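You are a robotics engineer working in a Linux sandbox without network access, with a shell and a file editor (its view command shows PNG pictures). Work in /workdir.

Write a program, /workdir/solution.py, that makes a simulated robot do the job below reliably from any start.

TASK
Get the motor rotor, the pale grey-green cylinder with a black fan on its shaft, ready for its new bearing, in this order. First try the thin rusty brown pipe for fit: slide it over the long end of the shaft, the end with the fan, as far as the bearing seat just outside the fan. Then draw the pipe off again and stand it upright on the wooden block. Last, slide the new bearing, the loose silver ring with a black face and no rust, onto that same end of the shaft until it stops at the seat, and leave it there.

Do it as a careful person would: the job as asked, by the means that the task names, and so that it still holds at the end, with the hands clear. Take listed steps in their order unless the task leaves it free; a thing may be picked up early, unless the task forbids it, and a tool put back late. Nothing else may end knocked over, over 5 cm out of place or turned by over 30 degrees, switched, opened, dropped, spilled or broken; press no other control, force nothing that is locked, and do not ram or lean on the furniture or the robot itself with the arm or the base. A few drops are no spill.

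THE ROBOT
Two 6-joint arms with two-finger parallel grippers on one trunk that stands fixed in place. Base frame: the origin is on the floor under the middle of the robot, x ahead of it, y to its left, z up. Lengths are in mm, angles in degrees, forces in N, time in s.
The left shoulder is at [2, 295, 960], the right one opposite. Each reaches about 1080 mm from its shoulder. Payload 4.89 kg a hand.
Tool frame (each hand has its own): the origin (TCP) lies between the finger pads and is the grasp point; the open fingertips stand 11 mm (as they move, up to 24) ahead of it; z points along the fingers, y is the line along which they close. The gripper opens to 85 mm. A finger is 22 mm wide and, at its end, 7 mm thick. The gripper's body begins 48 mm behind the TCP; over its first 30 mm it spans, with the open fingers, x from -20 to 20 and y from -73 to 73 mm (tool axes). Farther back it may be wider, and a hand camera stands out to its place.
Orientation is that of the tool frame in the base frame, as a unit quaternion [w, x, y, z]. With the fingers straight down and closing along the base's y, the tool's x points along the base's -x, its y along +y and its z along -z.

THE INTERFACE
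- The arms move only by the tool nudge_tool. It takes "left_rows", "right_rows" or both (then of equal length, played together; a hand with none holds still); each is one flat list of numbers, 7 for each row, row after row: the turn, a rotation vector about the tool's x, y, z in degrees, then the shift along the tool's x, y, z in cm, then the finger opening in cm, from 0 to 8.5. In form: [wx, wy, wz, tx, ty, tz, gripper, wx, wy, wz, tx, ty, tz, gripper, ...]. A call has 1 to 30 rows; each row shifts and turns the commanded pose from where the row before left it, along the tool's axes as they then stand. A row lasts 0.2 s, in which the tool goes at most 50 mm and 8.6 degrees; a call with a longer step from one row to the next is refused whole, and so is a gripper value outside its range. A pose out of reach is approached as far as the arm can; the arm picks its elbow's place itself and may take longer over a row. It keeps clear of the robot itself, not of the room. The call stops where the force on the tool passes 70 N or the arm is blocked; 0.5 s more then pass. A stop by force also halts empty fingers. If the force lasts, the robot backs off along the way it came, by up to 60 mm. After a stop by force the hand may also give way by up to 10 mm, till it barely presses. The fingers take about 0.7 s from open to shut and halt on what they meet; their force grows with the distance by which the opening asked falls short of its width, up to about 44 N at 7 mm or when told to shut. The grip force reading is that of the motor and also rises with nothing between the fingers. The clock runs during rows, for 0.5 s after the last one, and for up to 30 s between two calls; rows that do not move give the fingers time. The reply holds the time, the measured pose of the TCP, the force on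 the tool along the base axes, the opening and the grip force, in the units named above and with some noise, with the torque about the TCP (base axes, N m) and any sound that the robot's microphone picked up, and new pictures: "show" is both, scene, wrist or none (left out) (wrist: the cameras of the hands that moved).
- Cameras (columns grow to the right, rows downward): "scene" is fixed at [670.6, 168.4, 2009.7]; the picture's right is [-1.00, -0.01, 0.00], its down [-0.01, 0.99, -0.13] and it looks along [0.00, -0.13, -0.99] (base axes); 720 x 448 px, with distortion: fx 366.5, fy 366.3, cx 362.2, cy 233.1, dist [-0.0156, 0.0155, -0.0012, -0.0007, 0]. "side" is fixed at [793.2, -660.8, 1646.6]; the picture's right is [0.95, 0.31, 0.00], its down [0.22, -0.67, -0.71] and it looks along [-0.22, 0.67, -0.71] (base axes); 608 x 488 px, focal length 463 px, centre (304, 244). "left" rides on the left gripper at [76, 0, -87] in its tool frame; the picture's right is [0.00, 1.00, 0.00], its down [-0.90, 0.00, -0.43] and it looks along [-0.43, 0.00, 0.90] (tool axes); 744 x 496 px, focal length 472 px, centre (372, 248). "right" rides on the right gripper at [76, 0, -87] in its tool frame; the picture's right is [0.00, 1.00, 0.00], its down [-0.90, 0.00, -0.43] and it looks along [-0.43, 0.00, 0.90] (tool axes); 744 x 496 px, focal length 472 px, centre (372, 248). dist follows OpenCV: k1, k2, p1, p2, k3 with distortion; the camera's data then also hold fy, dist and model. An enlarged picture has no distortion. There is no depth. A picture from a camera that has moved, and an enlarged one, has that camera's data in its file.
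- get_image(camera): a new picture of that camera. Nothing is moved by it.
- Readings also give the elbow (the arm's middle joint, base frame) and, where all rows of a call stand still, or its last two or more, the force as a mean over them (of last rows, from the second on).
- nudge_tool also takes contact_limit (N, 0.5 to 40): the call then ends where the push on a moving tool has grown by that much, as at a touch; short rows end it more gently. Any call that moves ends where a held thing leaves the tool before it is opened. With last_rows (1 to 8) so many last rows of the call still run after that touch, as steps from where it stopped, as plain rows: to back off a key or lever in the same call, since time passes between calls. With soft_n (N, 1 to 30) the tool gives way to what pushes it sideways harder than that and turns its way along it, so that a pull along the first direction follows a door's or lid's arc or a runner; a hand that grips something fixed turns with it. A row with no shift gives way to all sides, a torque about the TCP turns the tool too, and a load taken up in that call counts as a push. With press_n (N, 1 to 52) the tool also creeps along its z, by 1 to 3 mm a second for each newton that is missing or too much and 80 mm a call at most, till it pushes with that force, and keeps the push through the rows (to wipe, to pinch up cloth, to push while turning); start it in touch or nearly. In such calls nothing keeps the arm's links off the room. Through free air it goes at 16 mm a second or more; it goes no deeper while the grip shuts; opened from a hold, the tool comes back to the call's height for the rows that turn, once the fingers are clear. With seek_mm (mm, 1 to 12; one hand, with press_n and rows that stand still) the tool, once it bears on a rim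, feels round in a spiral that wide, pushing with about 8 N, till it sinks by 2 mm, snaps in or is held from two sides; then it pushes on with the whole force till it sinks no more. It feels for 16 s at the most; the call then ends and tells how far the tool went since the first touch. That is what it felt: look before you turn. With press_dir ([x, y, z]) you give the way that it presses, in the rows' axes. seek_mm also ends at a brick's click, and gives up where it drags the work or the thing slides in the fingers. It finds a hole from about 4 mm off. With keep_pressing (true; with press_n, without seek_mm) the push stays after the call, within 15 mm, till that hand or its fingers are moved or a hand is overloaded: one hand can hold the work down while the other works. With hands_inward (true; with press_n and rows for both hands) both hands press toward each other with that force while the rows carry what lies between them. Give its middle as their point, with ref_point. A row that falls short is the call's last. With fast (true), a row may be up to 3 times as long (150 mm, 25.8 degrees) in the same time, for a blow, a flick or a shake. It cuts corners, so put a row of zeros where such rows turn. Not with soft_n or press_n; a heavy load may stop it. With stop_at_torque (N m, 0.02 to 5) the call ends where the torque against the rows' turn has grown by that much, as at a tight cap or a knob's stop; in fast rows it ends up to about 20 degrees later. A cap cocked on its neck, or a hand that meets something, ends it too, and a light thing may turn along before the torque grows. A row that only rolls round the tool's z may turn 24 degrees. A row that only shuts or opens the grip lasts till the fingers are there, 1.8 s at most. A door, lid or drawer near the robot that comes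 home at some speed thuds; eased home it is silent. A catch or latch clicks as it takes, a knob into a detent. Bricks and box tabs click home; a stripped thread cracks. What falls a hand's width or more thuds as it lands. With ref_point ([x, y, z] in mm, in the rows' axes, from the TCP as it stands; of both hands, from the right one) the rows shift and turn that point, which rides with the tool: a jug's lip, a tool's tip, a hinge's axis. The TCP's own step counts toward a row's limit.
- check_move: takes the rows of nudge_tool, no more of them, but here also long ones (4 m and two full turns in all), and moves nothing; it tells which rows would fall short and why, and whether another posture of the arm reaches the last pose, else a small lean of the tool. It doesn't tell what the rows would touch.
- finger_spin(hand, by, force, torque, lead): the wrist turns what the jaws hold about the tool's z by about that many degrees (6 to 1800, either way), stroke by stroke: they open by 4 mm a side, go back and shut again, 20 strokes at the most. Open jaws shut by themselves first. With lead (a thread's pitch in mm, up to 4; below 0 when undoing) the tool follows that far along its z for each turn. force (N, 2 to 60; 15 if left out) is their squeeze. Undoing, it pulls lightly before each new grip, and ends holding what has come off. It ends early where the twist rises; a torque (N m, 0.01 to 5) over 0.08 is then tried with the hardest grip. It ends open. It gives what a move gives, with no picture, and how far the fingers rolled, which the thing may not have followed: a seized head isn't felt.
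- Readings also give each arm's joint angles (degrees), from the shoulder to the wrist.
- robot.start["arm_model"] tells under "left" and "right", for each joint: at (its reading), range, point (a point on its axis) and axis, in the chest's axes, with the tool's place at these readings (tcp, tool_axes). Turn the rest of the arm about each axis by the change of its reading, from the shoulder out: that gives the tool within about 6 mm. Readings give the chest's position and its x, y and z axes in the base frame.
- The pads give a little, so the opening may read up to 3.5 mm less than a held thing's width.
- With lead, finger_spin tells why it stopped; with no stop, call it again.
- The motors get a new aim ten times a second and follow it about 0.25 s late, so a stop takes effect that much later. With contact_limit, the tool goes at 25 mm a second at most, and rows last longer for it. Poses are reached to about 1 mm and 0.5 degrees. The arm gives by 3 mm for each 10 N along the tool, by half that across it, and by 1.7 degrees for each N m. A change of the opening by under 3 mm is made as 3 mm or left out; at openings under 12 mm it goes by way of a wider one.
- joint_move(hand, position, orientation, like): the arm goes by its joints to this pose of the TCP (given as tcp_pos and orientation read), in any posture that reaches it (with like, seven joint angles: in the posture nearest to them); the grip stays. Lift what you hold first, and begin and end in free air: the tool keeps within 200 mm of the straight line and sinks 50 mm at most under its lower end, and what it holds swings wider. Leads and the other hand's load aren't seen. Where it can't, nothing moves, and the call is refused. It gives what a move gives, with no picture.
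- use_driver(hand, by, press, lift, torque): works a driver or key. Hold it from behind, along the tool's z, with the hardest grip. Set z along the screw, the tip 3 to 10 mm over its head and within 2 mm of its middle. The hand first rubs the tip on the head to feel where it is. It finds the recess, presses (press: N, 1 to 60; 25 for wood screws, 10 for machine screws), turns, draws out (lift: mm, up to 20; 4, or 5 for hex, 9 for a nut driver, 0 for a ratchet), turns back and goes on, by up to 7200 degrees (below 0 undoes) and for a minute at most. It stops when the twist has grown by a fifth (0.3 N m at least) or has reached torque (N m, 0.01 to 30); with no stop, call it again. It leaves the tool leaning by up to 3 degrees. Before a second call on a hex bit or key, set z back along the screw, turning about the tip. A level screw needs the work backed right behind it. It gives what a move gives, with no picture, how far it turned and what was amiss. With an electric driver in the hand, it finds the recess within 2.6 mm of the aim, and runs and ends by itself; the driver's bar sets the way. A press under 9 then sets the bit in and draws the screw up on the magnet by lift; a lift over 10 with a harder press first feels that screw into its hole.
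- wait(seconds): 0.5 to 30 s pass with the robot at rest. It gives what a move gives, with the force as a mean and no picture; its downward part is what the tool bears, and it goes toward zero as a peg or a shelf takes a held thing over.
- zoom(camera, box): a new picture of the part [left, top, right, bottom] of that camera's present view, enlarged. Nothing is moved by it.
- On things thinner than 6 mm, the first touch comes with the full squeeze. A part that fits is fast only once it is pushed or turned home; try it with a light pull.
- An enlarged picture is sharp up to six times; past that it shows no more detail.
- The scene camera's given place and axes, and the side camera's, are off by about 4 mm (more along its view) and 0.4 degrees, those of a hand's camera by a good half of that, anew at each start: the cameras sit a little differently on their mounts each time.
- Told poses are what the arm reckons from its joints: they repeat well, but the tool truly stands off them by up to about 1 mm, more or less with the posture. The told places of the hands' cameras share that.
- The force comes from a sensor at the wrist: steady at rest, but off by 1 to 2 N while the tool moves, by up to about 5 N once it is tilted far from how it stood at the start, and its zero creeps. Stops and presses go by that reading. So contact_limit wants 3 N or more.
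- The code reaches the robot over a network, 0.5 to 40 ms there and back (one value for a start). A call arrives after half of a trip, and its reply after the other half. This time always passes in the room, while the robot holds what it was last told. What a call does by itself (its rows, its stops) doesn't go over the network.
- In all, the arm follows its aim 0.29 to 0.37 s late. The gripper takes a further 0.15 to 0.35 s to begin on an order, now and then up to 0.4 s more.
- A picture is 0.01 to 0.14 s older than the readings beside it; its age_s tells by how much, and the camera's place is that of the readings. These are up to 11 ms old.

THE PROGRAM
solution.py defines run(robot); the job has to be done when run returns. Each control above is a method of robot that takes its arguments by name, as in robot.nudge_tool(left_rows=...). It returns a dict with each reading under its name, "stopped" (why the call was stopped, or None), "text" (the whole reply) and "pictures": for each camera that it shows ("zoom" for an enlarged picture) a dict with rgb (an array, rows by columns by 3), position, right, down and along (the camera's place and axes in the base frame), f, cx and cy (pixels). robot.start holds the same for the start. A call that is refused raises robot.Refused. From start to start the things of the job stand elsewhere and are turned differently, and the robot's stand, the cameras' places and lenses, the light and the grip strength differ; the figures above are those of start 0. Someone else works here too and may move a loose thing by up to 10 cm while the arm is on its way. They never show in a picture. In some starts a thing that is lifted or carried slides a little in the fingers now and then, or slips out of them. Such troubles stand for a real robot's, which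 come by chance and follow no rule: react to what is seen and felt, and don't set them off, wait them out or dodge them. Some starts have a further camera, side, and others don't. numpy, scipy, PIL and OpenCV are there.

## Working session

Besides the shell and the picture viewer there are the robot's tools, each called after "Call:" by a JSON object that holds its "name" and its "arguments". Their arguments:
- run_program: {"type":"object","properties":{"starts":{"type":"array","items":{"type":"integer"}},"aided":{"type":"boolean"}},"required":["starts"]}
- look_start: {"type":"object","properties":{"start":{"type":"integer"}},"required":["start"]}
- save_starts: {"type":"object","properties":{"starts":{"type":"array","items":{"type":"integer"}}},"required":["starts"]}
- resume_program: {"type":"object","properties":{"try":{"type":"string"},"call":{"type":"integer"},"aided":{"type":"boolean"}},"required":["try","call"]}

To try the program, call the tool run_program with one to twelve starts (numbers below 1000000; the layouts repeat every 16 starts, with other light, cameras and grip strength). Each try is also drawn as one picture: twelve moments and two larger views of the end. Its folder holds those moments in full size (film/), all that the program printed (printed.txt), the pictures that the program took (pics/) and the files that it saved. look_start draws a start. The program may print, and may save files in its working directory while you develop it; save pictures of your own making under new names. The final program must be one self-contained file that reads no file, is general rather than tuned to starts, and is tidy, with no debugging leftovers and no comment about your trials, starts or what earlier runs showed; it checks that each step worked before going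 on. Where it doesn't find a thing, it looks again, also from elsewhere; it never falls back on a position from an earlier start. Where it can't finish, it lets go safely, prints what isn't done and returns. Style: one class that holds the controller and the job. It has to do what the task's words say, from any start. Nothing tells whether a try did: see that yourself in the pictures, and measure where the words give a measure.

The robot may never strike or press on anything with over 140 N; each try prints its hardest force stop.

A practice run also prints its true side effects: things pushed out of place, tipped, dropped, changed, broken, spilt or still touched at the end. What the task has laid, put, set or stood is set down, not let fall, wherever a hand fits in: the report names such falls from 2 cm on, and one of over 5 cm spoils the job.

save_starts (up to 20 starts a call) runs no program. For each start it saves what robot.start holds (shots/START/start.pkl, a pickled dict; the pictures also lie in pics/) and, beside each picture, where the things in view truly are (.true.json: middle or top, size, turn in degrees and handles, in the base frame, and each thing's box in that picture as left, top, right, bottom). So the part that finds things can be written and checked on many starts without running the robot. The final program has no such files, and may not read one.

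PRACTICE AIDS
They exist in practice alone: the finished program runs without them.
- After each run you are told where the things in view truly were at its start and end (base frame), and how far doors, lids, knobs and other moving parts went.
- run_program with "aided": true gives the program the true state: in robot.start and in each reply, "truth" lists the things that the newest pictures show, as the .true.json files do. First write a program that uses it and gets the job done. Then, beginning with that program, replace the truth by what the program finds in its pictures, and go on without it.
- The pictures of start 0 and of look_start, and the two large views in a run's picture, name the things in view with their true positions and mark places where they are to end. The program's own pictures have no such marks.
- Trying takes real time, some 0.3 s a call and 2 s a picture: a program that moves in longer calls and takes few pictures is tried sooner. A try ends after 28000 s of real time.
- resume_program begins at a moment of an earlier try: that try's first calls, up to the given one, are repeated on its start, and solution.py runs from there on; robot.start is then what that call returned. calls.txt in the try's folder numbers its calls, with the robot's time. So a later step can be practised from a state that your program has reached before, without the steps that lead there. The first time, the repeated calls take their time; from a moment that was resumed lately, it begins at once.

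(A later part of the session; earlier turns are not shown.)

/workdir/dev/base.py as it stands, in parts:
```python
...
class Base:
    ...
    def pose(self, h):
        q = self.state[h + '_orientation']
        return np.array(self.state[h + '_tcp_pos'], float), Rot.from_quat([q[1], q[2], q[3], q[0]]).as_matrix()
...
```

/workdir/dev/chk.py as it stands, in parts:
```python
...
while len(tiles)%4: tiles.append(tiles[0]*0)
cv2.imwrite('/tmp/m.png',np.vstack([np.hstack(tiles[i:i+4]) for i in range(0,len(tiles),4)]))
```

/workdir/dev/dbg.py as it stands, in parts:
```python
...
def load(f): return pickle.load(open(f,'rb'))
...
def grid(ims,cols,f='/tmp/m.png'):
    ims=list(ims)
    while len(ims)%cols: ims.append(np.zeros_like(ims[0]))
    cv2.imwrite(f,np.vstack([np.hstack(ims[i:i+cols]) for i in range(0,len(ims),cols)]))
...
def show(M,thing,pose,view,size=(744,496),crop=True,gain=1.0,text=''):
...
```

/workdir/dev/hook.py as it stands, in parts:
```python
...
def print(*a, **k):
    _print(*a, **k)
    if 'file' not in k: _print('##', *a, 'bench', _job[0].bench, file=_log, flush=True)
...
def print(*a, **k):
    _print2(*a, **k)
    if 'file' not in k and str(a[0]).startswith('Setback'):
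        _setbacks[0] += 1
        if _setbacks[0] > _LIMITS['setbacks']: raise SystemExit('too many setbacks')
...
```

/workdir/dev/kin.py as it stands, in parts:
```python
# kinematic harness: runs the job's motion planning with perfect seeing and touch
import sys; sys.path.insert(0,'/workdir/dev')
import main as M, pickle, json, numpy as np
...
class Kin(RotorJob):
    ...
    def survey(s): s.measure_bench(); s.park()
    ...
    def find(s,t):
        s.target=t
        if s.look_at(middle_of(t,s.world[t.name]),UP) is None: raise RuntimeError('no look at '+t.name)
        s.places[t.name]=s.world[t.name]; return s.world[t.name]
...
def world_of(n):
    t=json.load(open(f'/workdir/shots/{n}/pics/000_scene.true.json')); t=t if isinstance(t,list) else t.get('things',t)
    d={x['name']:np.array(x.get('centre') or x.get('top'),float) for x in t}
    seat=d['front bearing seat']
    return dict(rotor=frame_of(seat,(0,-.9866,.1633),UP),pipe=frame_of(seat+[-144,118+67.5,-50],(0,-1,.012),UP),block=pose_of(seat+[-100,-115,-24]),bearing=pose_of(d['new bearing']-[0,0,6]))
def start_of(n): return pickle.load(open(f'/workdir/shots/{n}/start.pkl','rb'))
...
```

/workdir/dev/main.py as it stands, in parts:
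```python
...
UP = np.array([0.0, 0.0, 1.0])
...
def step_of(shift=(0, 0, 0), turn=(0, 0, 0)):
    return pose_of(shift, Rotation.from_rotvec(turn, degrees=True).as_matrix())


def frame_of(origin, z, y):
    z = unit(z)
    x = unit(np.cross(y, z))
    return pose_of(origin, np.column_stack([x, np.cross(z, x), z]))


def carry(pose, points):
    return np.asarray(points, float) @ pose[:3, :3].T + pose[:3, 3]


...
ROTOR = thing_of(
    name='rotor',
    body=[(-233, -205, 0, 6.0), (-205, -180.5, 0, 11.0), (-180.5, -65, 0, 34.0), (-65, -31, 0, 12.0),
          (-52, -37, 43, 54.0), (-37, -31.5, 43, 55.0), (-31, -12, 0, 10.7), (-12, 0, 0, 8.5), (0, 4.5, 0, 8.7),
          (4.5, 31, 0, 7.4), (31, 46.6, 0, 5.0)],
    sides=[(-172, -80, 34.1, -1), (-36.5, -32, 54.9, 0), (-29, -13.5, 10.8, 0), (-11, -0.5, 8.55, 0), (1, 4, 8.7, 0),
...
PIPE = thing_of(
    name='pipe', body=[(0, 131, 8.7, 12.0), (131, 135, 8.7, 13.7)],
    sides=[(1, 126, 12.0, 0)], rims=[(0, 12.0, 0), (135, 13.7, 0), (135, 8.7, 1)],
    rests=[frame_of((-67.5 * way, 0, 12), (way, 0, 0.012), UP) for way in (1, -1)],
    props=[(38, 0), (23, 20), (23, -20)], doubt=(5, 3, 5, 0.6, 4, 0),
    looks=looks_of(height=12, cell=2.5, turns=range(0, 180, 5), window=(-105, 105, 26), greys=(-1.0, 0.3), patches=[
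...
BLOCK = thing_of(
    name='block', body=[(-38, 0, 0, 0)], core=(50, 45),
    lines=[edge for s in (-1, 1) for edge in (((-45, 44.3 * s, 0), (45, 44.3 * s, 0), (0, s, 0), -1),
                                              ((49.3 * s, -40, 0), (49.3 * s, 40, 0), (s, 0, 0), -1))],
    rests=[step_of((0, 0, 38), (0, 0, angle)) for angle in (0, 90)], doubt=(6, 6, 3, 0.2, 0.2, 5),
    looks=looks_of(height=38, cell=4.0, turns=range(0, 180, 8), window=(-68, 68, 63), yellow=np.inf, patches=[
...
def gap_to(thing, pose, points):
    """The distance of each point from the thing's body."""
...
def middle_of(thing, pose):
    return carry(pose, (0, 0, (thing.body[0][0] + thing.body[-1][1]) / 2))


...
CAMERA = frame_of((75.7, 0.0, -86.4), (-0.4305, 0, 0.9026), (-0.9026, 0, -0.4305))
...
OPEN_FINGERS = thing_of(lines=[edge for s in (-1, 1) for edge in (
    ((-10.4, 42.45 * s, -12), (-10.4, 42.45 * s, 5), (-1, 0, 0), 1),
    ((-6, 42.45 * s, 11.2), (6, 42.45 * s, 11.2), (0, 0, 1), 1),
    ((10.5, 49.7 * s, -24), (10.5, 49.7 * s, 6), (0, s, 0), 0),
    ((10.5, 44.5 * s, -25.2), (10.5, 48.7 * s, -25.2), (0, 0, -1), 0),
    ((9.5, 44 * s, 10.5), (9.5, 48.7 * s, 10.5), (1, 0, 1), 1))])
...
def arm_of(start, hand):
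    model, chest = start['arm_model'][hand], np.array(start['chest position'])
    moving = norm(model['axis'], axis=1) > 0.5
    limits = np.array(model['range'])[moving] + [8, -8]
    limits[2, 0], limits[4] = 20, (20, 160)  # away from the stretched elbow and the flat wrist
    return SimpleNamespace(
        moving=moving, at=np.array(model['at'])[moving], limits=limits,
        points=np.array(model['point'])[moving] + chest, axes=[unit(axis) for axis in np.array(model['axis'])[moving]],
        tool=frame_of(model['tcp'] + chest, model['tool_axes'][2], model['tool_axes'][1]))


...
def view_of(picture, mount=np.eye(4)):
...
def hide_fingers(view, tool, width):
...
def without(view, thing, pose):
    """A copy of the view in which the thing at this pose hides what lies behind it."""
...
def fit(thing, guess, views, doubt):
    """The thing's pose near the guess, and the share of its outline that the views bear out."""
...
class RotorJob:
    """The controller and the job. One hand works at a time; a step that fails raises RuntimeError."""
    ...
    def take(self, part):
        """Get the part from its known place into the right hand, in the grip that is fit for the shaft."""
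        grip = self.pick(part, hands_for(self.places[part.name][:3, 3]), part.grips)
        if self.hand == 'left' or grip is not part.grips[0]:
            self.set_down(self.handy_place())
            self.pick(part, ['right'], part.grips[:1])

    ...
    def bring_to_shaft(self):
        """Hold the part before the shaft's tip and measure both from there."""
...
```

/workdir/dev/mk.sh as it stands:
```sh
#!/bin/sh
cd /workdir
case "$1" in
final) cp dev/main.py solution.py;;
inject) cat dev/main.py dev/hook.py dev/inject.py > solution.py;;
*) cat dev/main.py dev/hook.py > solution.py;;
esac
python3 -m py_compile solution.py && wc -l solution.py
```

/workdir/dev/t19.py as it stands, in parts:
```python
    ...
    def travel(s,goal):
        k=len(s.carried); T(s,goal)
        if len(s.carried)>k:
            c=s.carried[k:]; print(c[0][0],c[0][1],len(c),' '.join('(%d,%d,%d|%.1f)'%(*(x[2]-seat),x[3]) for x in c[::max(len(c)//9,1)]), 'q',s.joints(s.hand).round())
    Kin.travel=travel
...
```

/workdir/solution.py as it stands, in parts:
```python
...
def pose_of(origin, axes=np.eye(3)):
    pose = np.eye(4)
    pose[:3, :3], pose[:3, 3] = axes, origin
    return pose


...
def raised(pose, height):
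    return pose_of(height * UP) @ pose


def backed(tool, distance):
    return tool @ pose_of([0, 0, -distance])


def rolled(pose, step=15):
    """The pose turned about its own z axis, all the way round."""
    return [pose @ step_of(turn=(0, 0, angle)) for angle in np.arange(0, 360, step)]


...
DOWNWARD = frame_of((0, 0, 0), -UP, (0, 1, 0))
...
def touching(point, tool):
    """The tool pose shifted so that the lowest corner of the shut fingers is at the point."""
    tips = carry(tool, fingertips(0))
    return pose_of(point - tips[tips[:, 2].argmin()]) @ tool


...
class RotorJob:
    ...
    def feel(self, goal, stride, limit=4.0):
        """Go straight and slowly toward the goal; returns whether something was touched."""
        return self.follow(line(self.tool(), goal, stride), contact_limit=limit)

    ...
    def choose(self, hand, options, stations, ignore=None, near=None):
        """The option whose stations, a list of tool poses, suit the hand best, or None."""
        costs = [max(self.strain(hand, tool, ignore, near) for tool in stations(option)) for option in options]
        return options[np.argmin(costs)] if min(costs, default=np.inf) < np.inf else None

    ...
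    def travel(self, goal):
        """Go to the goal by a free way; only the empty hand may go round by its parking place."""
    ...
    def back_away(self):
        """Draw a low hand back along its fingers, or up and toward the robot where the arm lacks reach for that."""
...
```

Call:
{"name": "run_program", "arguments": {"starts": [204,205,206,207,208,209,210,211,212,213,215,216]}}

```text
start 204: the program ran to its end; ended at 285 s after 138 calls; force stops 0; side effects: none; picture: runs/024_start204/film.png
truly, at the start (base frame, mm): steel drift pipe middle [696.0, -117.0, 873.0], turned 0.0 degrees; front bearing seat top [840.0, -235.0, 922.0], turned -90.0 degrees; hardwood block top [740.0, -350.0, 898.0], turned -90.0 degrees; new bearing middle [830.0, 326.0, 866.0], turned -57.0 degrees
truly, at the end (base frame, mm): steel drift pipe middle [732.0, -352.0, 965.0], turned -37.0 degrees; front bearing seat top [840.0, -235.0, 922.0], turned -90.0 degrees; hardwood block top [740.0, -350.0, 898.0], turned -90.0 degrees; new bearing middle [840.0, -241.0, 923.0], turned -126.0 degrees
truly, parts that move: upper puller jaw turns from -6 (shut) to 28 (open) degrees: 21 at the start, 21 to 21 on the way, 21 at the end; front puller jaw turns from -6 (shut) to 28 (open) degrees: -0.3 at the start, -0.3 to -0.3 on the way, -0.3 at the end; puller screw turns from -14400 (shut) to 480 (open) degrees: -0 at the start, -0 to -0 on the way, -0 at the end; puller spindle slides from -60 (shut) to 2 (open) mm: 0 at the start, 0 to 0 on the way, 0 at the end; new bearing inner race turns from 0 (shut) to 360 (open) degrees: 0 at the start, -0.1 to 0.7 on the way, -0.1 at the end; shaft seal box lid turns from 0 (shut) to 150 (open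) degrees: -0 at the start, -0 to -0 on the way, -0 at the end; repair kit box lid turns from 0 (shut) to 150 (open) degrees: -0 at the start, -0 to -0 on the way, -0 at the end; bearing box lid turns from 0 (shut) to 150 (open) degrees: -0 at the start, -0 to -0 on the way, -0 at the end
Done: surveying the bench.
Done: trying the pipe on the shaft.
Done: standing the pipe on the block.
Done: sliding the bearing to its seat.
Done: seeing that the pipe still stands.

start 205: the program ran to its end; ended at 554 s after 263 calls; force stops 0; side effects: none; picture: runs/024_start205/film.png
truly, at the start (base frame, mm): steel drift pipe middle [696.0, -67.0, 873.0], turned 0.0 degrees; front bearing seat top [840.0, -185.0, 922.0], turned -90.0 degrees; hardwood block top [740.0, -300.0, 898.0], turned -90.0 degrees; new bearing middle [784.0, 430.0, 866.0], turned -27.0 degrees
truly, at the end (base frame, mm): steel drift pipe middle [730.0, -300.0, 965.0], turned -176.0 degrees; front bearing seat top [840.0, -185.0, 922.0], turned -90.0 degrees; hardwood block top [740.0, -300.0, 898.0], turned -90.0 degrees; new bearing middle [840.0, -191.0, 923.0], turned -167.0 degrees
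truly, parts that move: upper puller jaw turns from -6 (shut) to 28 (open) degrees: 21 at the start, 21 to 21 on the way, 21 at the end; front puller jaw turns from -6 (shut) to 28 (open) degrees: -0.3 at the start, -0.3 to -0.3 on the way, -0.3 at the end; puller spindle slides from -60 (shut) to 2 (open) mm: 0 at the start, 0 to 0 on the way, 0 at the end; puller screw turns from -14400 (shut) to 480 (open) degrees: -0 at the start, -0 to -0 on the way, -0 at the end; new bearing inner race turns from 0 (shut) to 360 (open) degrees: 0 at the start, -0.4 to 0 on the way, -0.4 at the end; repair kit box lid turns from 0 (shut) to 150 (open) degrees: -0 at the start, -0 to -0 on the way, -0 at the end; bearing box lid turns from 0 (shut) to 150 (open) degrees: -0 at the start, -0 to -0 on the way, -0 at the end
Done: surveying the bench.
Setback: the pipe has left the fingers.
Setback: the pipe met the tip of the shaft.
Setback: the pipe has left the fingers.
Setback: the pipe has left the fingers.
Done: trying the pipe on the shaft.
Done: standing the pipe on the block.
Setback: the bearing has left the fingers.
Done: sliding the bearing to its seat.
Done: seeing that the pipe still stands.

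start 206: the program ran to its end; ended at 568 s after 211 calls; force stops 0; side effects: none; picture: runs/024_start206/film.png
truly, at the start (base frame, mm): steel drift pipe middle [696.0, -67.0, 873.0], turned 0.0 degrees; front bearing seat top [840.0, -185.0, 922.0], turned -90.0 degrees; hardwood block top [740.0, -300.0, 898.0], turned -90.0 degrees; new bearing middle [942.0, 399.0, 866.0], turned 159.0 degrees
truly, at the end (base frame, mm): steel drift pipe middle [802.0, -64.0, 873.0], turned 9.0 degrees; front bearing seat top [840.0, -185.0, 922.0], turned -90.0 degrees; hardwood block top [740.0, -300.0, 898.0], turned -90.0 degrees; new bearing middle [942.0, 399.0, 866.0], turned 159.0 degrees
truly, parts that move: upper puller jaw turns from -6 (shut) to 28 (open) degrees: 21 at the start, 21 to 21 on the way, 21 at the end; front puller jaw turns from -6 (shut) to 28 (open) degrees: -0.3 at the start, -0.3 to -0.3 on the way, -0.3 at the end; puller spindle slides from -60 (shut) to 2 (open) mm: 0 at the start, 0 to 0 on the way, 0 at the end; puller screw turns from -14400 (shut) to 480 (open) degrees: -0 at the start, -0 to -0 on the way, -0 at the end; new bearing inner race turns from 0 (shut) to 360 (open) degrees: 0 at the start, 0 to 0 on the way, 0 at the end; bearing box lid turns from 0 (shut) to 150 (open) degrees: -0 at the start, -0 to -0 on the way, -0 at the end; rear puller jaw turns from -6 (shut) to 28 (open) degrees: -0 at the start, -0 to -0 on the way, -0 at the end
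Done: surveying the bench.
Setback: the pipe has left the fingers.
Setback: the pipe has left the fingers.
Setback: the pipe is out of reach.
Setback: the pipe is not seen where it should be.
Setback: the pipe is not seen where it should be.
Setback: the pipe is out of reach.
Setback: the pipe is out of reach.
Setback: the pipe is out of reach.
Setback: the pipe is out of reach.
Setback: the pipe is out of reach.
Not done: trying the pipe on the shaft.
Not done: standing the pipe on the block.
Not done: sliding the bearing to its seat.
Not done: seeing that the pipe still stands.

start 207: the program ran to its end; ended at 345 s after 160 calls; force stops 0; side effects: none; picture: runs/024_start207/film.png
truly, at the start (base frame, mm): steel drift pipe middle [696.0, -67.0, 873.0], turned 0.0 degrees; front bearing seat top [840.0, -185.0, 922.0], turned -90.0 degrees; hardwood block top [740.0, -300.0, 898.0], turned -90.0 degrees; new bearing middle [896.0, 281.0, 866.0], turned -46.0 degrees
truly, at the end (base frame, mm): steel drift pipe middle [732.0, -303.0, 965.0], turned 57.0 degrees; front bearing seat top [840.0, -185.0, 922.0], turned -90.0 degrees; hardwood block top [740.0, -300.0, 898.0], turned -90.0 degrees; new bearing middle [840.0, -191.0, 923.0], turned -159.0 degrees
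truly, parts that move: upper puller jaw turns from -6 (shut) to 28 (open) degrees: 21 at the start, 21 to 21 on the way, 21 at the end; front puller jaw turns from -6 (shut) to 28 (open) degrees: -0.3 at the start, -0.3 to -0.3 on the way, -0.3 at the end; puller spindle slides from -60 (shut) to 2 (open) mm: 0 at the start, 0 to 0 on the way, 0 at the end; new bearing inner race turns from 0 (shut) to 360 (open) degrees: 0 at the start, 0 to 0 on the way, -0 at the end; puller screw turns from -14400 (shut) to 480 (open) degrees: -0 at the start, -0 to -0 on the way, -0 at the end; rear puller jaw turns from -6 (shut) to 28 (open) degrees: -0 at the start, -0 to -0 on the way, -0 at the end; shaft seal box lid turns from 0 (shut) to 150 (open) degrees: -0 at the start, -0 to -0 on the way, -0 at the end; repair kit box lid turns from 0 (shut) to 150 (open) degrees: -0 at the start, -0 to -0 on the way, -0 at the end
Done: surveying the bench.
Setback: the pipe has left the fingers.
Done: trying the pipe on the shaft.
Done: standing the pipe on the block.
Done: sliding the bearing to its seat.
Done: seeing that the pipe still stands.

start 208: the program ran to its end; ended at 294 s after 134 calls; force stops 0; side effects: none; picture: runs/024_start208/film.png
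truly, at the start (base frame, mm): steel drift pipe middle [696.0, -67.0, 873.0], turned 0.0 degrees; front bearing seat top [840.0, -185.0, 922.0], turned -90.0 degrees; hardwood block top [740.0, -300.0, 898.0], turned -90.0 degrees; new bearing middle [799.0, 443.0, 866.0], turned -59.0 degrees
truly, at the end (base frame, mm): steel drift pipe middle [731.0, -302.0, 965.0], turned 114.0 degrees; front bearing seat top [840.0, -185.0, 922.0], turned -90.0 degrees; hardwood block top [740.0, -300.0, 898.0], turned -90.0 degrees; new bearing middle [840.0, -192.0, 922.0], turned -163.0 degrees
truly, parts that move: upper puller jaw turns from -6 (shut) to 28 (open) degrees: 21 at the start, 21 to 21 on the way, 21 at the end; front puller jaw turns from -6 (shut) to 28 (open) degrees: -0.3 at the start, -0.3 to -0.3 on the way, -0.3 at the end; puller spindle slides from -60 (shut) to 2 (open) mm: 0 at the start, 0 to 0 on the way, 0 at the end; puller screw turns from -14400 (shut) to 480 (open) degrees: -0 at the start, -0 to -0 on the way, -0 at the end; rear puller jaw turns from -6 (shut) to 28 (open) degrees: -0 at the start, -0 to -0 on the way, -0 at the end; new bearing inner race turns from 0 (shut) to 360 (open) degrees: 0 at the start, -0.3 to 0 on the way, -0.1 at the end; shaft seal box lid turns from 0 (shut) to 150 (open) degrees: -0 at the start, -0 to -0 on the way, -0 at the end
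Done: surveying the bench.
Done: trying the pipe on the shaft.
Done: standing the pipe on the block.
Done: sliding the bearing to its seat.
Done: seeing that the pipe still stands.

start 209: the program ran to its end; ended at 502 s after 254 calls; force stops 0; side effects: none; picture: runs/024_start209/film.png
truly, at the start (base frame, mm): steel drift pipe middle [646.0, -67.0, 873.0], turned 0.0 degrees; front bearing seat top [790.0, -185.0, 922.0], turned -90.0 degrees; hardwood block top [690.0, -300.0, 898.0], turned -90.0 degrees; new bearing middle [896.0, 423.0, 866.0], turned 111.0 degrees
truly, at the end (base frame, mm): steel drift pipe middle [682.0, -302.0, 965.0], turned 121.0 degrees; front bearing seat top [790.0, -185.0, 922.0], turned -90.0 degrees; hardwood block top [690.0, -300.0, 898.0], turned -90.0 degrees; new bearing middle [790.0, -192.0, 922.0], turned 9.0 degrees
truly, parts that move: upper puller jaw turns from -6 (shut) to 28 (open) degrees: 21 at the start, 21 to 21 on the way, 21 at the end; front puller jaw turns from -6 (shut) to 28 (open) degrees: -0.3 at the start, -0.3 to -0.3 on the way, -0.3 at the end; puller spindle slides from -60 (shut) to 2 (open) mm: 0 at the start, 0 to 0 on the way, 0 at the end; new bearing inner race turns from 0 (shut) to 360 (open) degrees: 0 at the start, -0.2 to 4.3 on the way, 4.3 at the end; puller screw turns from -14400 (shut) to 480 (open) degrees: -0 at the start, -0 to -0 on the way, -0 at the end; shaft seal box lid turns from 0 (shut) to 150 (open) degrees: -0 at the start, -0 to -0 on the way, -0 at the end; repair kit box lid turns from 0 (shut) to 150 (open) degrees: -0 at the start, -0 to -0 on the way, -0 at the end; bearing box lid turns from 0 (shut) to 150 (open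) degrees: -0 at the start, -0 to -0 on the way, -0 at the end
Done: surveying the bench.
Setback: the pipe has left the fingers.
Setback: the pipe has left the fingers.
Setback: the pipe has left the fingers.
Done: trying the pipe on the shaft.
Done: standing the pipe on the block.
Done: sliding the bearing to its seat.
Done: seeing that the pipe still stands.

start 210: the program ran to its end; ended at 339 s after 156 calls; force stops 0; side effects: none; picture: runs/024_start210/film.png
truly, at the start (base frame, mm): steel drift pipe middle [646.0, -67.0, 873.0], turned 0.0 degrees; front bearing seat top [790.0, -185.0, 922.0], turned -90.0 degrees; hardwood block top [690.0, -300.0, 898.0], turned -90.0 degrees; new bearing middle [754.0, 488.0, 866.0], turned 88.0 degrees; hardwood block middle [690.0, -300.0, 879.0], turned -90.0 degrees; motor rotor middle [790.0, -95.0, 907.0], turned -90.0 degrees
truly, at the end (base frame, mm): steel drift pipe middle [681.0, -300.0, 965.0], turned 114.0 degrees; front bearing seat top [790.0, -185.0, 922.0], turned -90.0 degrees; hardwood block top [690.0, -300.0, 898.0], turned -90.0 degrees; new bearing middle [790.0, -191.0, 923.0], turned 1.0 degrees
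truly, parts that move: upper puller jaw turns from -6 (shut) to 28 (open) degrees: 21 at the start, 21 to 21 on the way, 21 at the end; front puller jaw turns from -6 (shut) to 28 (open) degrees: -0.3 at the start, -0.3 to -0.3 on the way, -0.3 at the end; puller spindle slides from -60 (shut) to 2 (open) mm: 0 at the start, 0 to 0 on the way, 0 at the end; puller screw turns from -14400 (shut) to 480 (open) degrees: -0 at the start, -0 to -0 on the way, -0 at the end; new bearing inner race turns from 0 (shut) to 360 (open) degrees: 0 at the start, -1.4 to 0 on the way, -1.4 at the end; bearing box lid turns from 0 (shut) to 150 (open) degrees: -0 at the start, -0 to -0 on the way, -0 at the end
Done: surveying the bench.
Done: trying the pipe on the shaft.
Done: standing the pipe on the block.
Setback: the fingers did not get round the bearing.
Done: sliding the bearing to its seat.
Done: seeing that the pipe still stands.

start 211: the program ran to its end; ended at 290 s after 134 calls; force stops 0; side effects: none; picture: runs/024_start211/film.png
truly, at the start (base frame, mm): steel drift pipe middle [696.0, -67.0, 873.0], turned 0.0 degrees; front bearing seat top [840.0, -185.0, 922.0], turned -90.0 degrees; hardwood block top [740.0, -300.0, 898.0], turned -90.0 degrees; new bearing middle [926.0, 313.0, 866.0], turned -89.0 degrees
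truly, at the end (base frame, mm): steel drift pipe middle [731.0, -301.0, 965.0], turned 114.0 degrees; front bearing seat top [840.0, -185.0, 922.0], turned -90.0 degrees; hardwood block top [740.0, -300.0, 898.0], turned -90.0 degrees; new bearing middle [840.0, -192.0, 922.0], turned -178.0 degrees
truly, parts that move: upper puller jaw turns from -6 (shut) to 28 (open) degrees: 21 at the start, 21 to 21 on the way, 21 at the end; front puller jaw turns from -6 (shut) to 28 (open) degrees: -0.3 at the start, -0.3 to -0.3 on the way, -0.3 at the end; puller screw turns from -14400 (shut) to 480 (open) degrees: -0 at the start, -0 to -0 on the way, -0 at the end; puller spindle slides from -60 (shut) to 2 (open) mm: 0 at the start, 0 to 0 on the way, 0 at the end; new bearing inner race turns from 0 (shut) to 360 (open) degrees: 0 at the start, 0 to 1.8 on the way, 1.8 at the end; shaft seal box lid turns from 0 (shut) to 150 (open) degrees: -0 at the start, -0 to -0 on the way, -0 at the end; repair kit box lid turns from 0 (shut) to 150 (open) degrees: -0 at the start, -0 to -0 on the way, -0 at the end; bearing box lid turns from 0 (shut) to 150 (open) degrees: -0 at the start, -0 to -0 on the way, -0 at the end
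Done: surveying the bench.
Done: trying the pipe on the shaft.
Done: standing the pipe on the block.
Done: sliding the bearing to its seat.
Done: seeing that the pipe still stands.

start 212: the program ran to its end; ended at 276 s after 133 calls; force stops 0; side effects: none; picture: runs/024_start212/film.png
truly, at the start (base frame, mm): steel drift pipe middle [696.0, -117.0, 873.0], turned 0.0 degrees; front bearing seat top [840.0, -235.0, 922.0], turned -90.0 degrees; hardwood block top [740.0, -350.0, 898.0], turned -90.0 degrees; new bearing middle [671.0, 242.0, 866.0], turned 107.0 degrees; hardwood block middle [740.0, -350.0, 879.0], turned -90.0 degrees
truly, at the end (base frame, mm): steel drift pipe middle [731.0, -351.0, 965.0], turned -35.0 degrees; front bearing seat top [840.0, -235.0, 922.0], turned -90.0 degrees; hardwood block top [740.0, -350.0, 898.0], turned -90.0 degrees; new bearing middle [840.0, -241.0, 923.0], turned 5.0 degrees
truly, parts that move: front puller jaw turns from -6 (shut) to 28 (open) degrees: -0.3 at the start, -0.3 to -0.3 on the way, -0.3 at the end; upper puller jaw turns from -6 (shut) to 28 (open) degrees: 21 at the start, 21 to 21 on the way, 21 at the end; new bearing inner race turns from 0 (shut) to 360 (open) degrees: 0 at the start, -0.7 to 0 on the way, -0.7 at the end; puller spindle slides from -60 (shut) to 2 (open) mm: 0 at the start, 0 to 0 on the way, 0 at the end; puller screw turns from -14400 (shut) to 480 (open) degrees: -0 at the start, -0 to -0 on the way, -0 at the end; rear puller jaw turns from -6 (shut) to 28 (open) degrees: -0 at the start, -0 to -0 on the way, -0 at the end
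Done: surveying the bench.
Done: trying the pipe on the shaft.
Done: standing the pipe on the block.
Done: sliding the bearing to its seat.
Done: seeing that the pipe still stands.

start 213: the program ran to its end; ended at 401 s after 173 calls; force stops 0; side effects: none; picture: runs/024_start213/film.png
truly, at the start (base frame, mm): steel drift pipe middle [746.0, -17.0, 873.0], turned 0.0 degrees; front bearing seat top [890.0, -135.0, 922.0], turned -90.0 degrees; hardwood block top [790.0, -250.0, 898.0], turned -90.0 degrees; new bearing middle [785.0, 459.0, 866.0], turned -164.0 degrees
truly, at the end (base frame, mm): steel drift pipe middle [782.0, -252.0, 965.0], turned -22.0 degrees; front bearing seat top [890.0, -135.0, 922.0], turned -90.0 degrees; hardwood block top [790.0, -250.0, 898.0], turned -90.0 degrees; new bearing middle [890.0, -142.0, 922.0], turned 176.0 degrees
truly, parts that move: upper puller jaw turns from -6 (shut) to 28 (open) degrees: 21 at the start, 21 to 21 on the way, 21 at the end; front puller jaw turns from -6 (shut) to 28 (open) degrees: -0.3 at the start, -0.3 to -0.3 on the way, -0.3 at the end; puller spindle slides from -60 (shut) to 2 (open) mm: 0 at the start, 0 to 0 on the way, 0 at the end; puller screw turns from -14400 (shut) to 480 (open) degrees: -0 at the start, -0 to -0 on the way, -0 at the end; new bearing inner race turns from 0 (shut) to 360 (open) degrees: 0 at the start, -2.3 to 0.1 on the way, -1.7 at the end
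Done: surveying the bench.
Done: trying the pipe on the shaft.
Done: standing the pipe on the block.
Setback: the bearing is not seen where it should be.
Setback: the bearing has left the fingers.
Done: sliding the bearing to its seat.
Done: seeing that the pipe still stands.

start 215: the program ran to its end; ended at 333 s after 152 calls; force stops 0; side effects: none; picture: runs/024_start215/film.png
truly, at the start (base frame, mm): steel drift pipe middle [646.0, -67.0, 873.0], turned 0.0 degrees; front bearing seat top [790.0, -185.0, 922.0], turned -90.0 degrees; hardwood block top [690.0, -300.0, 898.0], turned -90.0 degrees; new bearing middle [664.0, 268.0, 866.0], turned 21.0 degrees; hardwood block middle [690.0, -300.0, 879.0], turned -90.0 degrees; housing screw middle [815.0, -540.0, 864.0], turned -10.0 degrees; housing screw middle [823.0, -575.0, 864.0], turned -1.0 degrees
truly, at the end (base frame, mm): steel drift pipe middle [681.0, -301.0, 965.0], turned 113.0 degrees; front bearing seat top [790.0, -185.0, 922.0], turned -90.0 degrees; hardwood block top [690.0, -300.0, 898.0], turned -90.0 degrees; new bearing middle [790.0, -192.0, 922.0], turned -21.0 degrees
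truly, parts that move: upper puller jaw turns from -6 (shut) to 28 (open) degrees: 21 at the start, 21 to 21 on the way, 21 at the end; front puller jaw turns from -6 (shut) to 28 (open) degrees: -0.3 at the start, -0.3 to -0.3 on the way, -0.3 at the end; puller spindle slides from -60 (shut) to 2 (open) mm: 0 at the start, 0 to 0 on the way, 0 at the end; new bearing inner race turns from 0 (shut) to 360 (open) degrees: 0 at the start, -0.9 to 0.3 on the way, -0.9 at the end; puller screw turns from -14400 (shut) to 480 (open) degrees: -0 at the start, -0 to -0 on the way, -0 at the end; repair kit box lid turns from 0 (shut) to 150 (open) degrees: -0 at the start, -0 to -0 on the way, -0 at the end; bearing box lid turns from 0 (shut) to 150 (open) degrees: -0 at the start, -0 to -0 on the way, -0 at the end
Done: surveying the bench.
Done: trying the pipe on the shaft.
Done: standing the pipe on the block.
Setback: the bearing is not seen where it should be.
Done: sliding the bearing to its seat.
Done: seeing that the pipe still stands.

start 216: the program ran to its end; ended at 463 s after 199 calls; force stops 0; side effects: none; picture: runs/024_start216/film.png
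truly, at the start (base frame, mm): steel drift pipe middle [746.0, -117.0, 873.0], turned 0.0 degrees; front bearing seat top [890.0, -235.0, 922.0], turned -90.0 degrees; hardwood block top [790.0, -350.0, 898.0], turned -90.0 degrees; new bearing middle [784.0, 487.0, 866.0], turned 144.0 degrees; hardwood block middle [790.0, -350.0, 879.0], turned -90.0 degrees
truly, at the end (base frame, mm): steel drift pipe middle [782.0, -352.0, 965.0], turned -36.0 degrees; front bearing seat top [890.0, -235.0, 923.0], turned -91.0 degrees; hardwood block top [790.0, -350.0, 898.0], turned -90.0 degrees; new bearing middle [890.0, -241.0, 924.0], turned 12.0 degrees
truly, parts that move: upper puller jaw turns from -6 (shut) to 28 (open) degrees: 21 at the start, 21 to 21 on the way, 21 at the end; front puller jaw turns from -6 (shut) to 28 (open) degrees: -0.3 at the start, -0.3 to -0.3 on the way, -0.3 at the end; puller spindle slides from -60 (shut) to 2 (open) mm: 0 at the start, 0 to 0 on the way, 0 at the end; puller screw turns from -14400 (shut) to 480 (open) degrees: -0 at the start, -0 to -0 on the way, -0 at the end; new bearing inner race turns from 0 (shut) to 360 (open) degrees: 0 at the start, -1 to 0 on the way, -1 at the end
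Done: surveying the bench.
Done: trying the pipe on the shaft.
Done: standing the pipe on the block.
Setback: the bearing has left the fingers.
Setback: the bearing has left the fingers.
Setback: the bearing has left the fingers.
Setback: the bearing has left the fingers.
Done: sliding the bearing to its seat.
Done: seeing that the pipe still stands.
```

```bash
cd /workdir/runs/024_start206; python3 - <<'EOF'
import cv2,glob,json,numpy as np,sys
sys.path.insert(0,'/workdir/dev')
from main import *
from PIL import Image
fs=[f for f in sorted(glob.glob('pics/*.png')) if 'zoom' not in f and ('right' in f or 'left' in f)]
tiles=[]
for f in fs[5:29]:
    d=json.load(open(f[:-4]+'.json')); im=cv2.resize(cv2.imread(f),(248,165),interpolation=cv2.INTER_AREA)
    cv2.putText(im,f[5:10]+' %d,%d,%d'%tuple(d['position']),(3,12),0,0.4,(0,255,255),1); tiles.append(im)
while len(tiles)%6: tiles.append(tiles[0]*0)
cv2.imwrite('/tmp/m.png',np.vstack([np.hstack(tiles[i:i+6]) for i in range(0,len(tiles),6)]))
EOF
```

```text
(no output)
```

View /tmp/m.png

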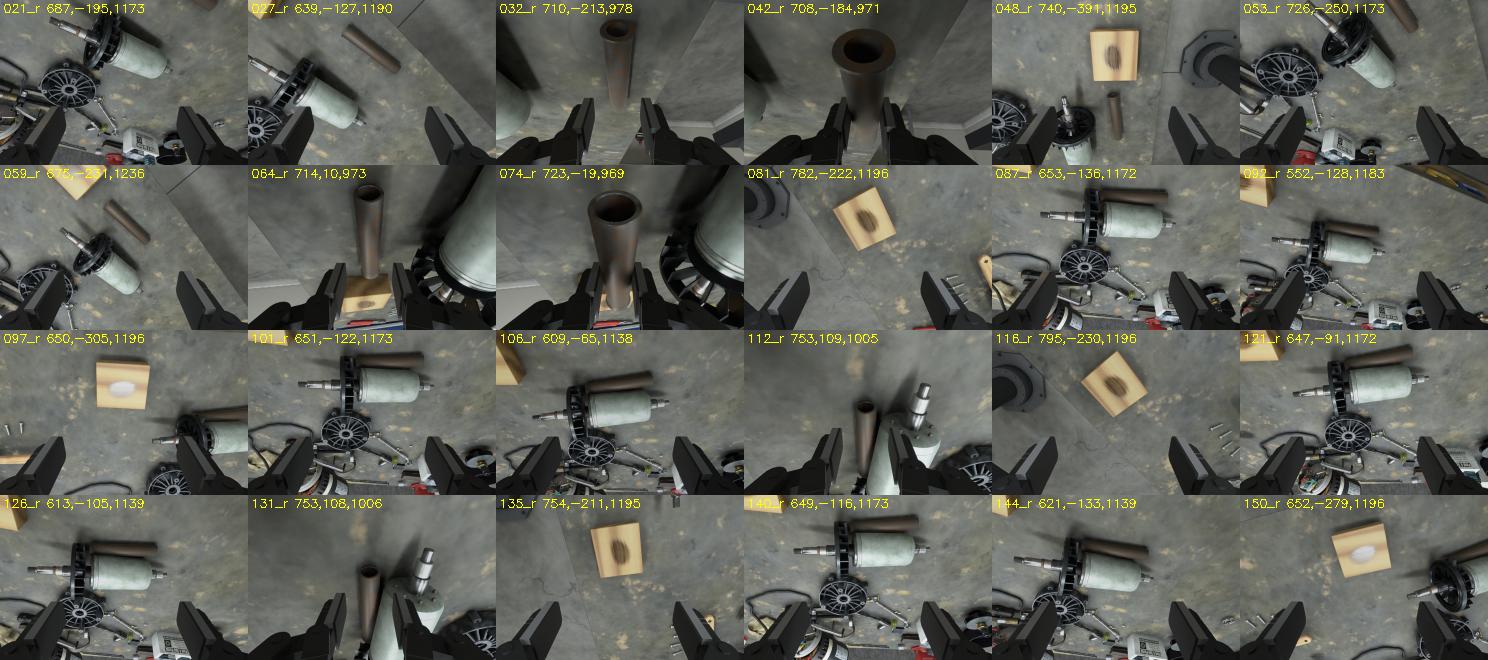

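```bash
cd /workdir/dev; cat > t36.py <<'EOF'
from kin import *
import main as M, glob
from PIL import Image
from dbg import show, grid
M.plan_of=_plan=__import__('kin')._plan
import importlib
run='/workdir/runs/024_start206/pics/'
def pic(n):
    f=glob.glob(run+'%03d_*.png'%n)[0] if isinstance(n,int) else run+n+'.png'
    d=json.load(open(f[:-4]+'.json')); d['rgb']=np.array(Image.open(f).convert('RGB')); return d
v0=view_of(pic('000_right')); seen,_=fit(OPEN_FINGERS,v0.pose@inv(CAMERA),[v0],(3,3,4,.01,.01,.15)); mount=inv(CAMERA)@inv(seen)@v0.pose
def view(n,w=85):
    v=view_of(pic(n),mount); hide_fingers(v,v.pose@inv(CAMERA),w); return v
w=world_of(14); rotor=w['rotor']
if __name__=='__main__':
    ims=[]
    for yaw in (9,-9):
      for way in (1,-1):
        d=way*np.array([-np.sin(np.radians(yaw)),np.cos(np.radians(yaw)),0]); g=frame_of(np.array([802,-64,872.])-67.5*d,d+[0,0,.012],UP)
        for n,wd in ((106,85),(112,38),(131,38)):
            v=view(n,wd); p,s=fit(PIPE,g,[v],PIPE.doubt); p2,s2=fit(PIPE,g,[without(v,ROTOR,rotor)],PIPE.doubt)
            print(yaw,way,n,'%.2f'%s,middle_of(PIPE,p),p[:3,2].round(2).tolist(),'masked %.2f'%s2,middle_of(PIPE,p2))
            if yaw==9: ims.append(show(M,PIPE,p,v,(500,333),1,1.5,f'{way} {n} {s:.2f}'))
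    grid(ims,3)
EOF
OMP_NUM_THREADS=1 python3 t36.py
```

```text
9 1 106 0.37 [797.45 -66.19 871.72] [-0.18, 0.98, 0.01] masked 0.37 [797.44 -66.19 871.74]
9 1 112 0.37 [799.43 -66.14 869.56] [-0.13, 0.99, 0.01] masked 0.65 [801.89 -63.41 872.51]
9 1 131 0.37 [799.13 -65.36 870.17] [-0.13, 0.99, 0.01] masked 0.66 [801.7  -63.31 872.46]
9 -1 106 0.72 [801.97 -64.65 871.76] [0.17, -0.99, 0.01] masked 0.73 [801.95 -64.66 871.78]
9 -1 112 0.46 [799.3  -65.34 871.77] [0.12, -0.99, 0.01] masked 0.71 [801.94 -63.83 873.41]
9 -1 131 0.47 [799.21 -65.14 871.8 ] [0.12, -0.99, 0.01] masked 0.72 [801.76 -63.69 873.4 ]
-9 1 106 0.31 [801.4  -64.48 874.  ] [0.02, 1.0, 0.01] masked 0.35 [813.79 -65.12 875.13]
-9 1 112 0.20 [790.82 -65.5  871.1 ] [0.04, 1.0, 0.01] masked 0.17 [790.77 -65.44 871.12]
-9 1 131 0.28 [798.71 -65.43 874.  ] [-0.1, 0.99, 0.01] masked 0.25 [790.48 -65.54 870.72]
-9 -1 106 0.41 [803.82 -64.21 872.18] [-0.02, -1.0, 0.02] masked 0.36 [803.22 -64.06 872.33]
-9 -1 112 0.34 [820.95 -63.13 873.72] [-0.12, -0.99, 0.01] masked 0.26 [827.06 -63.74 874.84]
-9 -1 131 0.38 [802.6  -55.4  869.02] [0.05, -1.0, 0.01] masked 0.33 [826.92 -64.5  875.09]
```

View /tmp/m.png

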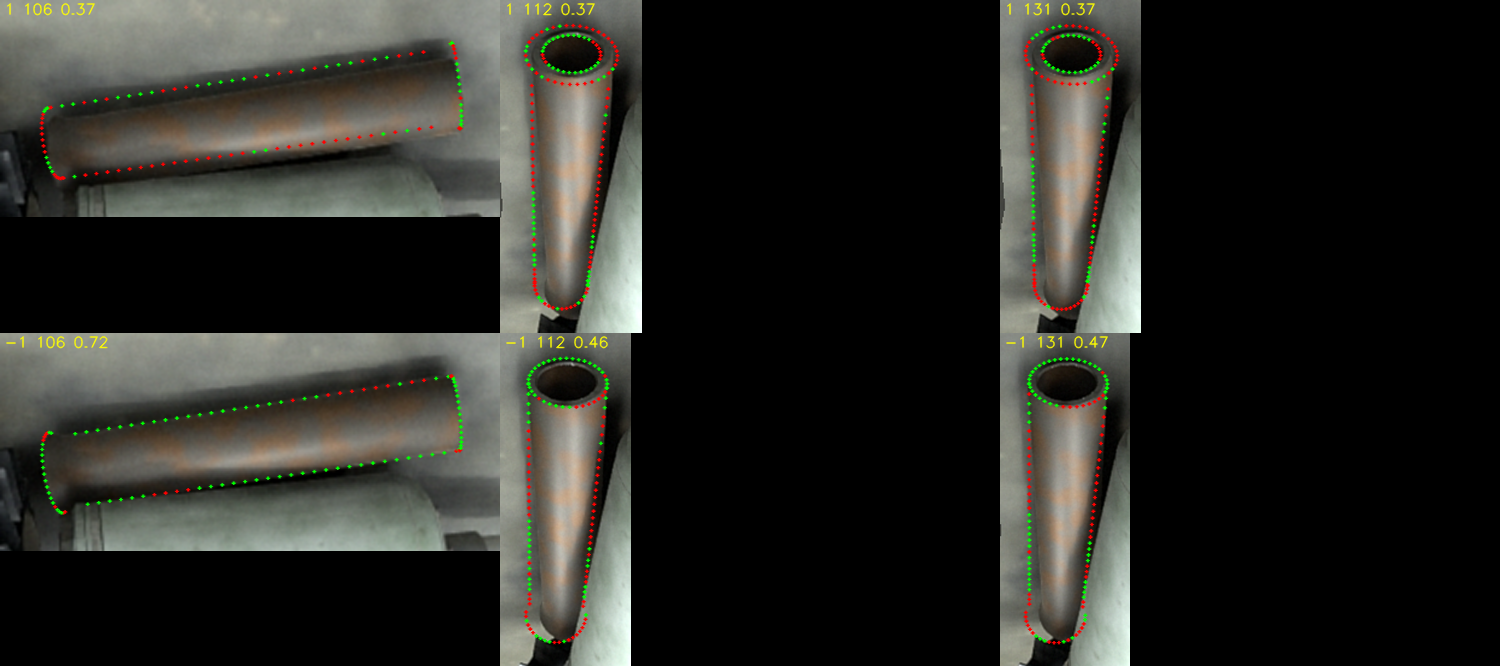

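```bash
cd /workdir/dev; cat > t37.py <<'EOF'
# coverage: pipe rolled against the rotor
from kin import *
import time
seed=int(sys.argv[1]); rng=np.random.default_rng(seed); N=int(sys.argv[2]); part=PIPE
def gap(world,pose):
    b=np.array([[0,0,z,12] for z in np.linspace(3,132,44)]); c=carry(pose,b[:,:3]); return min((gap_to(t,world[t.name],c)-b[:,3]).min() for t in (ROTOR,BLOCK))
bad=0
for k in range(N):
    n=rng.integers(16); w=world_of(n); seat=w['rotor'][:3,3]*[1,1,0]+[0,0,860]
    y=rng.choice([rng.uniform(115,135),rng.uniform(-20,200)]); best=None
    yaws=np.arange(-14,15,2.0) if rng.random()<0.6 else [rng.normal(0,10)]
    rest=PIPE.rests[rng.integers(2)]
    for yaw in yaws:
        x=-110
        while x<-10 and gap(w,step_of(seat+[x+2,y,0],(0,0,90+yaw))@rest)>-0.5: x+=2
        if best is None or x>best[0]: best=(x,yaw)
    f=step_of(seat+[best[0]+1.5,y,0],(0,0,90+best[1])); w['pipe']=f@rest
    job=Kin(start_of(n),w); job.survey(); job.find(BLOCK); job.find(ROTOR); used=[]
    def grasp(s,p,h,g,place):
        used.append(h[0]+str([i for i,x in enumerate(p.grips+p.pinches) if x is g][0])+'@%d,%d'%tuple((middle_of(p,place)-seat)[:2])); RotorJob.grasp(s,p,h,g,place)
    Kin.grasp=grasp; t=time.time()
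    try: job.find(part); job.take(part); job.bring_to_shaft(); r='ok'
    except RuntimeError as e: r=str(e); bad+=1
    if r!='ok' or job.notes or len(sys.argv)>3: print(n,(f[:2,3]-seat[:2]).round(),'yaw %.0f'%best[1],used,r,job.notes[:1],'%.0fs'%(time.time()-t),flush=True)
print('bad',bad,'of',N)
EOF
(OMP_NUM_THREADS=1 timeout 550 python3 t37.py 1 12 > /tmp/a1.txt 2>&1 &) ; OMP_NUM_THREADS=1 timeout 550 python3 t37.py 2 12 > /tmp/a2.txt 2>&1; sleep 20; cat /tmp/a1.txt /tmp/a2.txt | cut -c1-130
```

```text
4 [-36. 127.] yaw 6 [] the pipe is out of reach [] 13s
0 [-52. 126.] yaw -12 [] the pipe is out of reach [] 13s
3 [-40. 165.] yaw -6 [] the pipe is out of reach [] 12s
13 [-36. 131.] yaw 6 [] the pipe is out of reach [] 13s
13 [-36. 132.] yaw 6 [] the pipe is out of reach [] 13s
bad 5 of 12
13 [-34. 121.] yaw 6 [] the pipe is out of reach [] 13s
10 [-46. 119.] yaw 1 [] the pipe is out of reach [] 13s
0 [-36. 122.] yaw 4 [] the pipe is out of reach [] 14s
5 [-46.  84.] yaw -8 [] the pipe is out of reach [] 14s
7 [-52. 119.] yaw 7 [] the pipe is out of reach [] 11s
10 [-46.  94.] yaw -4 [] the pipe is out of reach [] 13s
11 [-34. 122.] yaw 6 [] the pipe is out of reach [] 13s
6 [-36. 134.] yaw 4 [] the pipe is out of reach [] 13s
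bad 8 of 12
```

```bash
cd /workdir/dev; ./mk.sh; cat >> ../solution.py <<'EOF'
def run(robot):
    job = RotorJob(robot); job.survey(); job.find(ROTOR); job.find(BLOCK); job.find(PIPE)
    for name, along, side, down, lean in (('axial', 30, 0, 1.5, -15), ('axial+', 30, 0, 4, 15), ('roll16', 0, 16, 4, 15), ('roll20', 0, 20, 5.5, 15), ('roll-16', 0, -16, 4, 15), ('roll-20', 0, -20, 6, -15), ('roll-13', 0, -13, 3, -15)):
        place = job.places.pop('pipe'); middle = middle_of(PIPE, place); axis = place[:3, 2] * np.sign(place[1, 2]); across = np.cross(axis, UP)
        tools = [touching(middle + 12 * UP, heading @ step_of(turn=(lean, pitch, 0))) for heading in rolled(DOWNWARD) for pitch in (-20, 20)]
        job.opening['right'] = 0.0
        tool = job.choose('right', tools, lambda tool: [tool, backed(tool, 60)])
        job.travel(backed(tool, 60)); job.feel(backed(tool, 8), 4.0); job.feel(raised(tool, -8), 1.2); job.rest(); f0 = job.reading['right_force']; z0 = (job.tool() - tool)[:3, 3]
        st = job.feel(pose_of(along * axis + side * across - down * UP) @ job.tool(), 2.0, 14.0); job.rest(); f1 = job.reading['right_force']
        job.feel(raised(job.tool(), 10), 2.0, 14.0); job.back_away(); job.places['pipe'] = place
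        new = job.find(PIPE); d = middle_of(PIPE, new) - middle
        print(name, 'touch', z0.round(1), f0, 'stopped', st, f1, 'moved along %.1f across %.1f' % (d @ axis, d @ across), 'yaw %.1f' % np.degrees(np.cross(place[:3, 2], new[:3, 2])[2]))
EOF
python3 -m py_compile ../solution.py
```

```text
1324 solution.py
```

Call:
{"name": "run_program", "arguments": {"starts": [0,2], "aided": true}}

```text
start 0: the program ran to its end; ended at 243 s after 105 calls; force stops 0; side effects: none; picture: runs/025_start0/film.png
truly, at the start (base frame, mm): steel drift pipe middle [696.0, -67.0, 873.0], turned 0.0 degrees; front bearing seat top [840.0, -185.0, 922.0], turned -90.0 degrees; hardwood block top [740.0, -300.0, 898.0], turned -90.0 degrees; new bearing middle [799.0, 443.0, 866.0], turned -59.0 degrees
truly, at the end (base frame, mm): steel drift pipe middle [688.0, -53.0, 873.0], turned 4.0 degrees; front bearing seat top [840.0, -185.0, 922.0], turned -90.0 degrees; hardwood block top [740.0, -300.0, 898.0], turned -90.0 degrees; new bearing middle [799.0, 443.0, 866.0], turned -59.0 degrees; motor rotor middle [840.0, -95.0, 907.0], turned -90.0 degrees; hardwood block middle [740.0, -300.0, 879.0], turned -90.0 degrees; pump seal plate middle [1028.0, -145.0, 894.0], turned -105.0 degrees; long brass screw middle [1053.0, -36.0, 863.0], turned -166.0 degrees
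truly, parts that move: upper puller jaw turns from -6 (shut) to 28 (open) degrees: 21 at the start, 21 to 21 on the way, 21 at the end; front puller jaw turns from -6 (shut) to 28 (open) degrees: -0.3 at the start, -0.3 to -0.3 on the way, -0.3 at the end; puller spindle slides from -60 (shut) to 2 (open) mm: 0 at the start, 0 to 0 on the way, 0 at the end
axial touch [-1.6 -0.9 -1.2] [-0.3, 0.4, -0.1] stopped False [-0.3, -1.6, 1.7] moved along 3.2 across 0.1 yaw -0.0
axial+ touch [-1.6  0.9 -1. ] [-0.3, 0.0, -0.3] stopped True [-0.7, 0.8, 6.0] moved along 11.5 across 2.8 yaw -0.1
roll16 touch [-1.2  0.4 -0.9] [-0.4, 0.4, 0.6] stopped False [-0.1, 0.6, 4.1] moved along -0.0 across 7.9 yaw 0.5
roll20 touch [-1.3  0.5 -1. ] [-0.9, 0.6, 0.7] stopped False [1.4, -0.8, 6.5] moved along 0.0 across 7.5 yaw 0.5
roll-16 touch [-0.9  0.6 -1. ] [-0.3, -0.5, 0.7] stopped False [-0.3, -0.7, 2.2] moved along 0.2 across -7.3 yaw -0.8
roll-20 touch [ 0.  -1.5 -0.9] [-0.3, 0.0, -0.3] stopped False [-0.9, -1.3, 6.4] moved along -0.2 across -10.1 yaw -0.7
roll-13 touch [-1.2 -1.7 -1.9] [-0.2, -0.2, 2.1] stopped False [0.6, -0.2, 2.3] moved along 0.2 across -7.8 yaw -0.8

start 2: the program ran to its end; ended at 244 s after 105 calls; force stops 0; side effects: none; picture: runs/025_start2/film.png
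truly, at the start (base frame, mm): steel drift pipe middle [646.0, -67.0, 873.0], turned 0.0 degrees; front bearing seat top [790.0, -185.0, 922.0], turned -90.0 degrees; hardwood block top [690.0, -300.0, 898.0], turned -90.0 degrees; new bearing middle [754.0, 488.0, 866.0], turned 88.0 degrees
truly, at the end (base frame, mm): steel drift pipe middle [612.0, -61.0, 873.0], turned 5.0 degrees; front bearing seat top [790.0, -185.0, 922.0], turned -90.0 degrees; hardwood block top [690.0, -300.0, 898.0], turned -90.0 degrees; new bearing middle [754.0, 488.0, 866.0], turned 88.0 degrees; motor rotor middle [790.0, -94.0, 907.0], turned -90.0 degrees; hardwood block middle [690.0, -300.0, 879.0], turned -90.0 degrees; pump seal plate middle [978.0, -145.0, 894.0], turned -105.0 degrees
truly, parts that move: upper puller jaw turns from -6 (shut) to 28 (open) degrees: 21 at the start, 21 to 21 on the way, 21 at the end; front puller jaw turns from -6 (shut) to 28 (open) degrees: -0.3 at the start, -0.3 to -0.3 on the way, -0.3 at the end; puller spindle slides from -60 (shut) to 2 (open) mm: 0 at the start, 0 to 0 on the way, 0 at the end
axial touch [-0.9 -0.6 -1. ] [-0.3, 0.6, 1.3] stopped False [0.6, -1.1, 2.4] moved along 0.3 across -0.1 yaw -0.1
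axial+ touch [-1.4  1.5 -0.6] [-0.7, 0.0, 0.2] stopped False [-0.3, -3.9, 8.7] moved along 8.4 across -0.5 yaw 0.2
roll16 touch [-0.9  0.8 -0.9] [-1.0, 0.2, 0.6] stopped False [0.1, 0.0, 3.7] moved along -0.1 across 8.3 yaw 0.5
roll20 touch [-1.   1.3 -0.9] [-1.2, -0.2, 1.3] stopped False [1.7, -0.4, 6.1] moved along -0.2 across -0.3 yaw -0.0
roll-16 touch [-0.5  0.9 -1.4] [-1.3, 0.0, 1.4] stopped False [-1.5, -0.1, 4.5] moved along 0.2 across -7.4 yaw -0.7
roll-20 touch [ 0.1 -1.2 -1. ] [1.0, 1.2, 3.0] stopped False [-0.3, 0.5, 11.0] moved along -0.1 across -10.5 yaw -0.9
roll-13 touch [ 0.7 -0.9 -2.7] [1.9, 1.5, 1.9] stopped False [1.8, 3.7, 10.7] moved along 0.1 across -23.3 yaw -1.0
```

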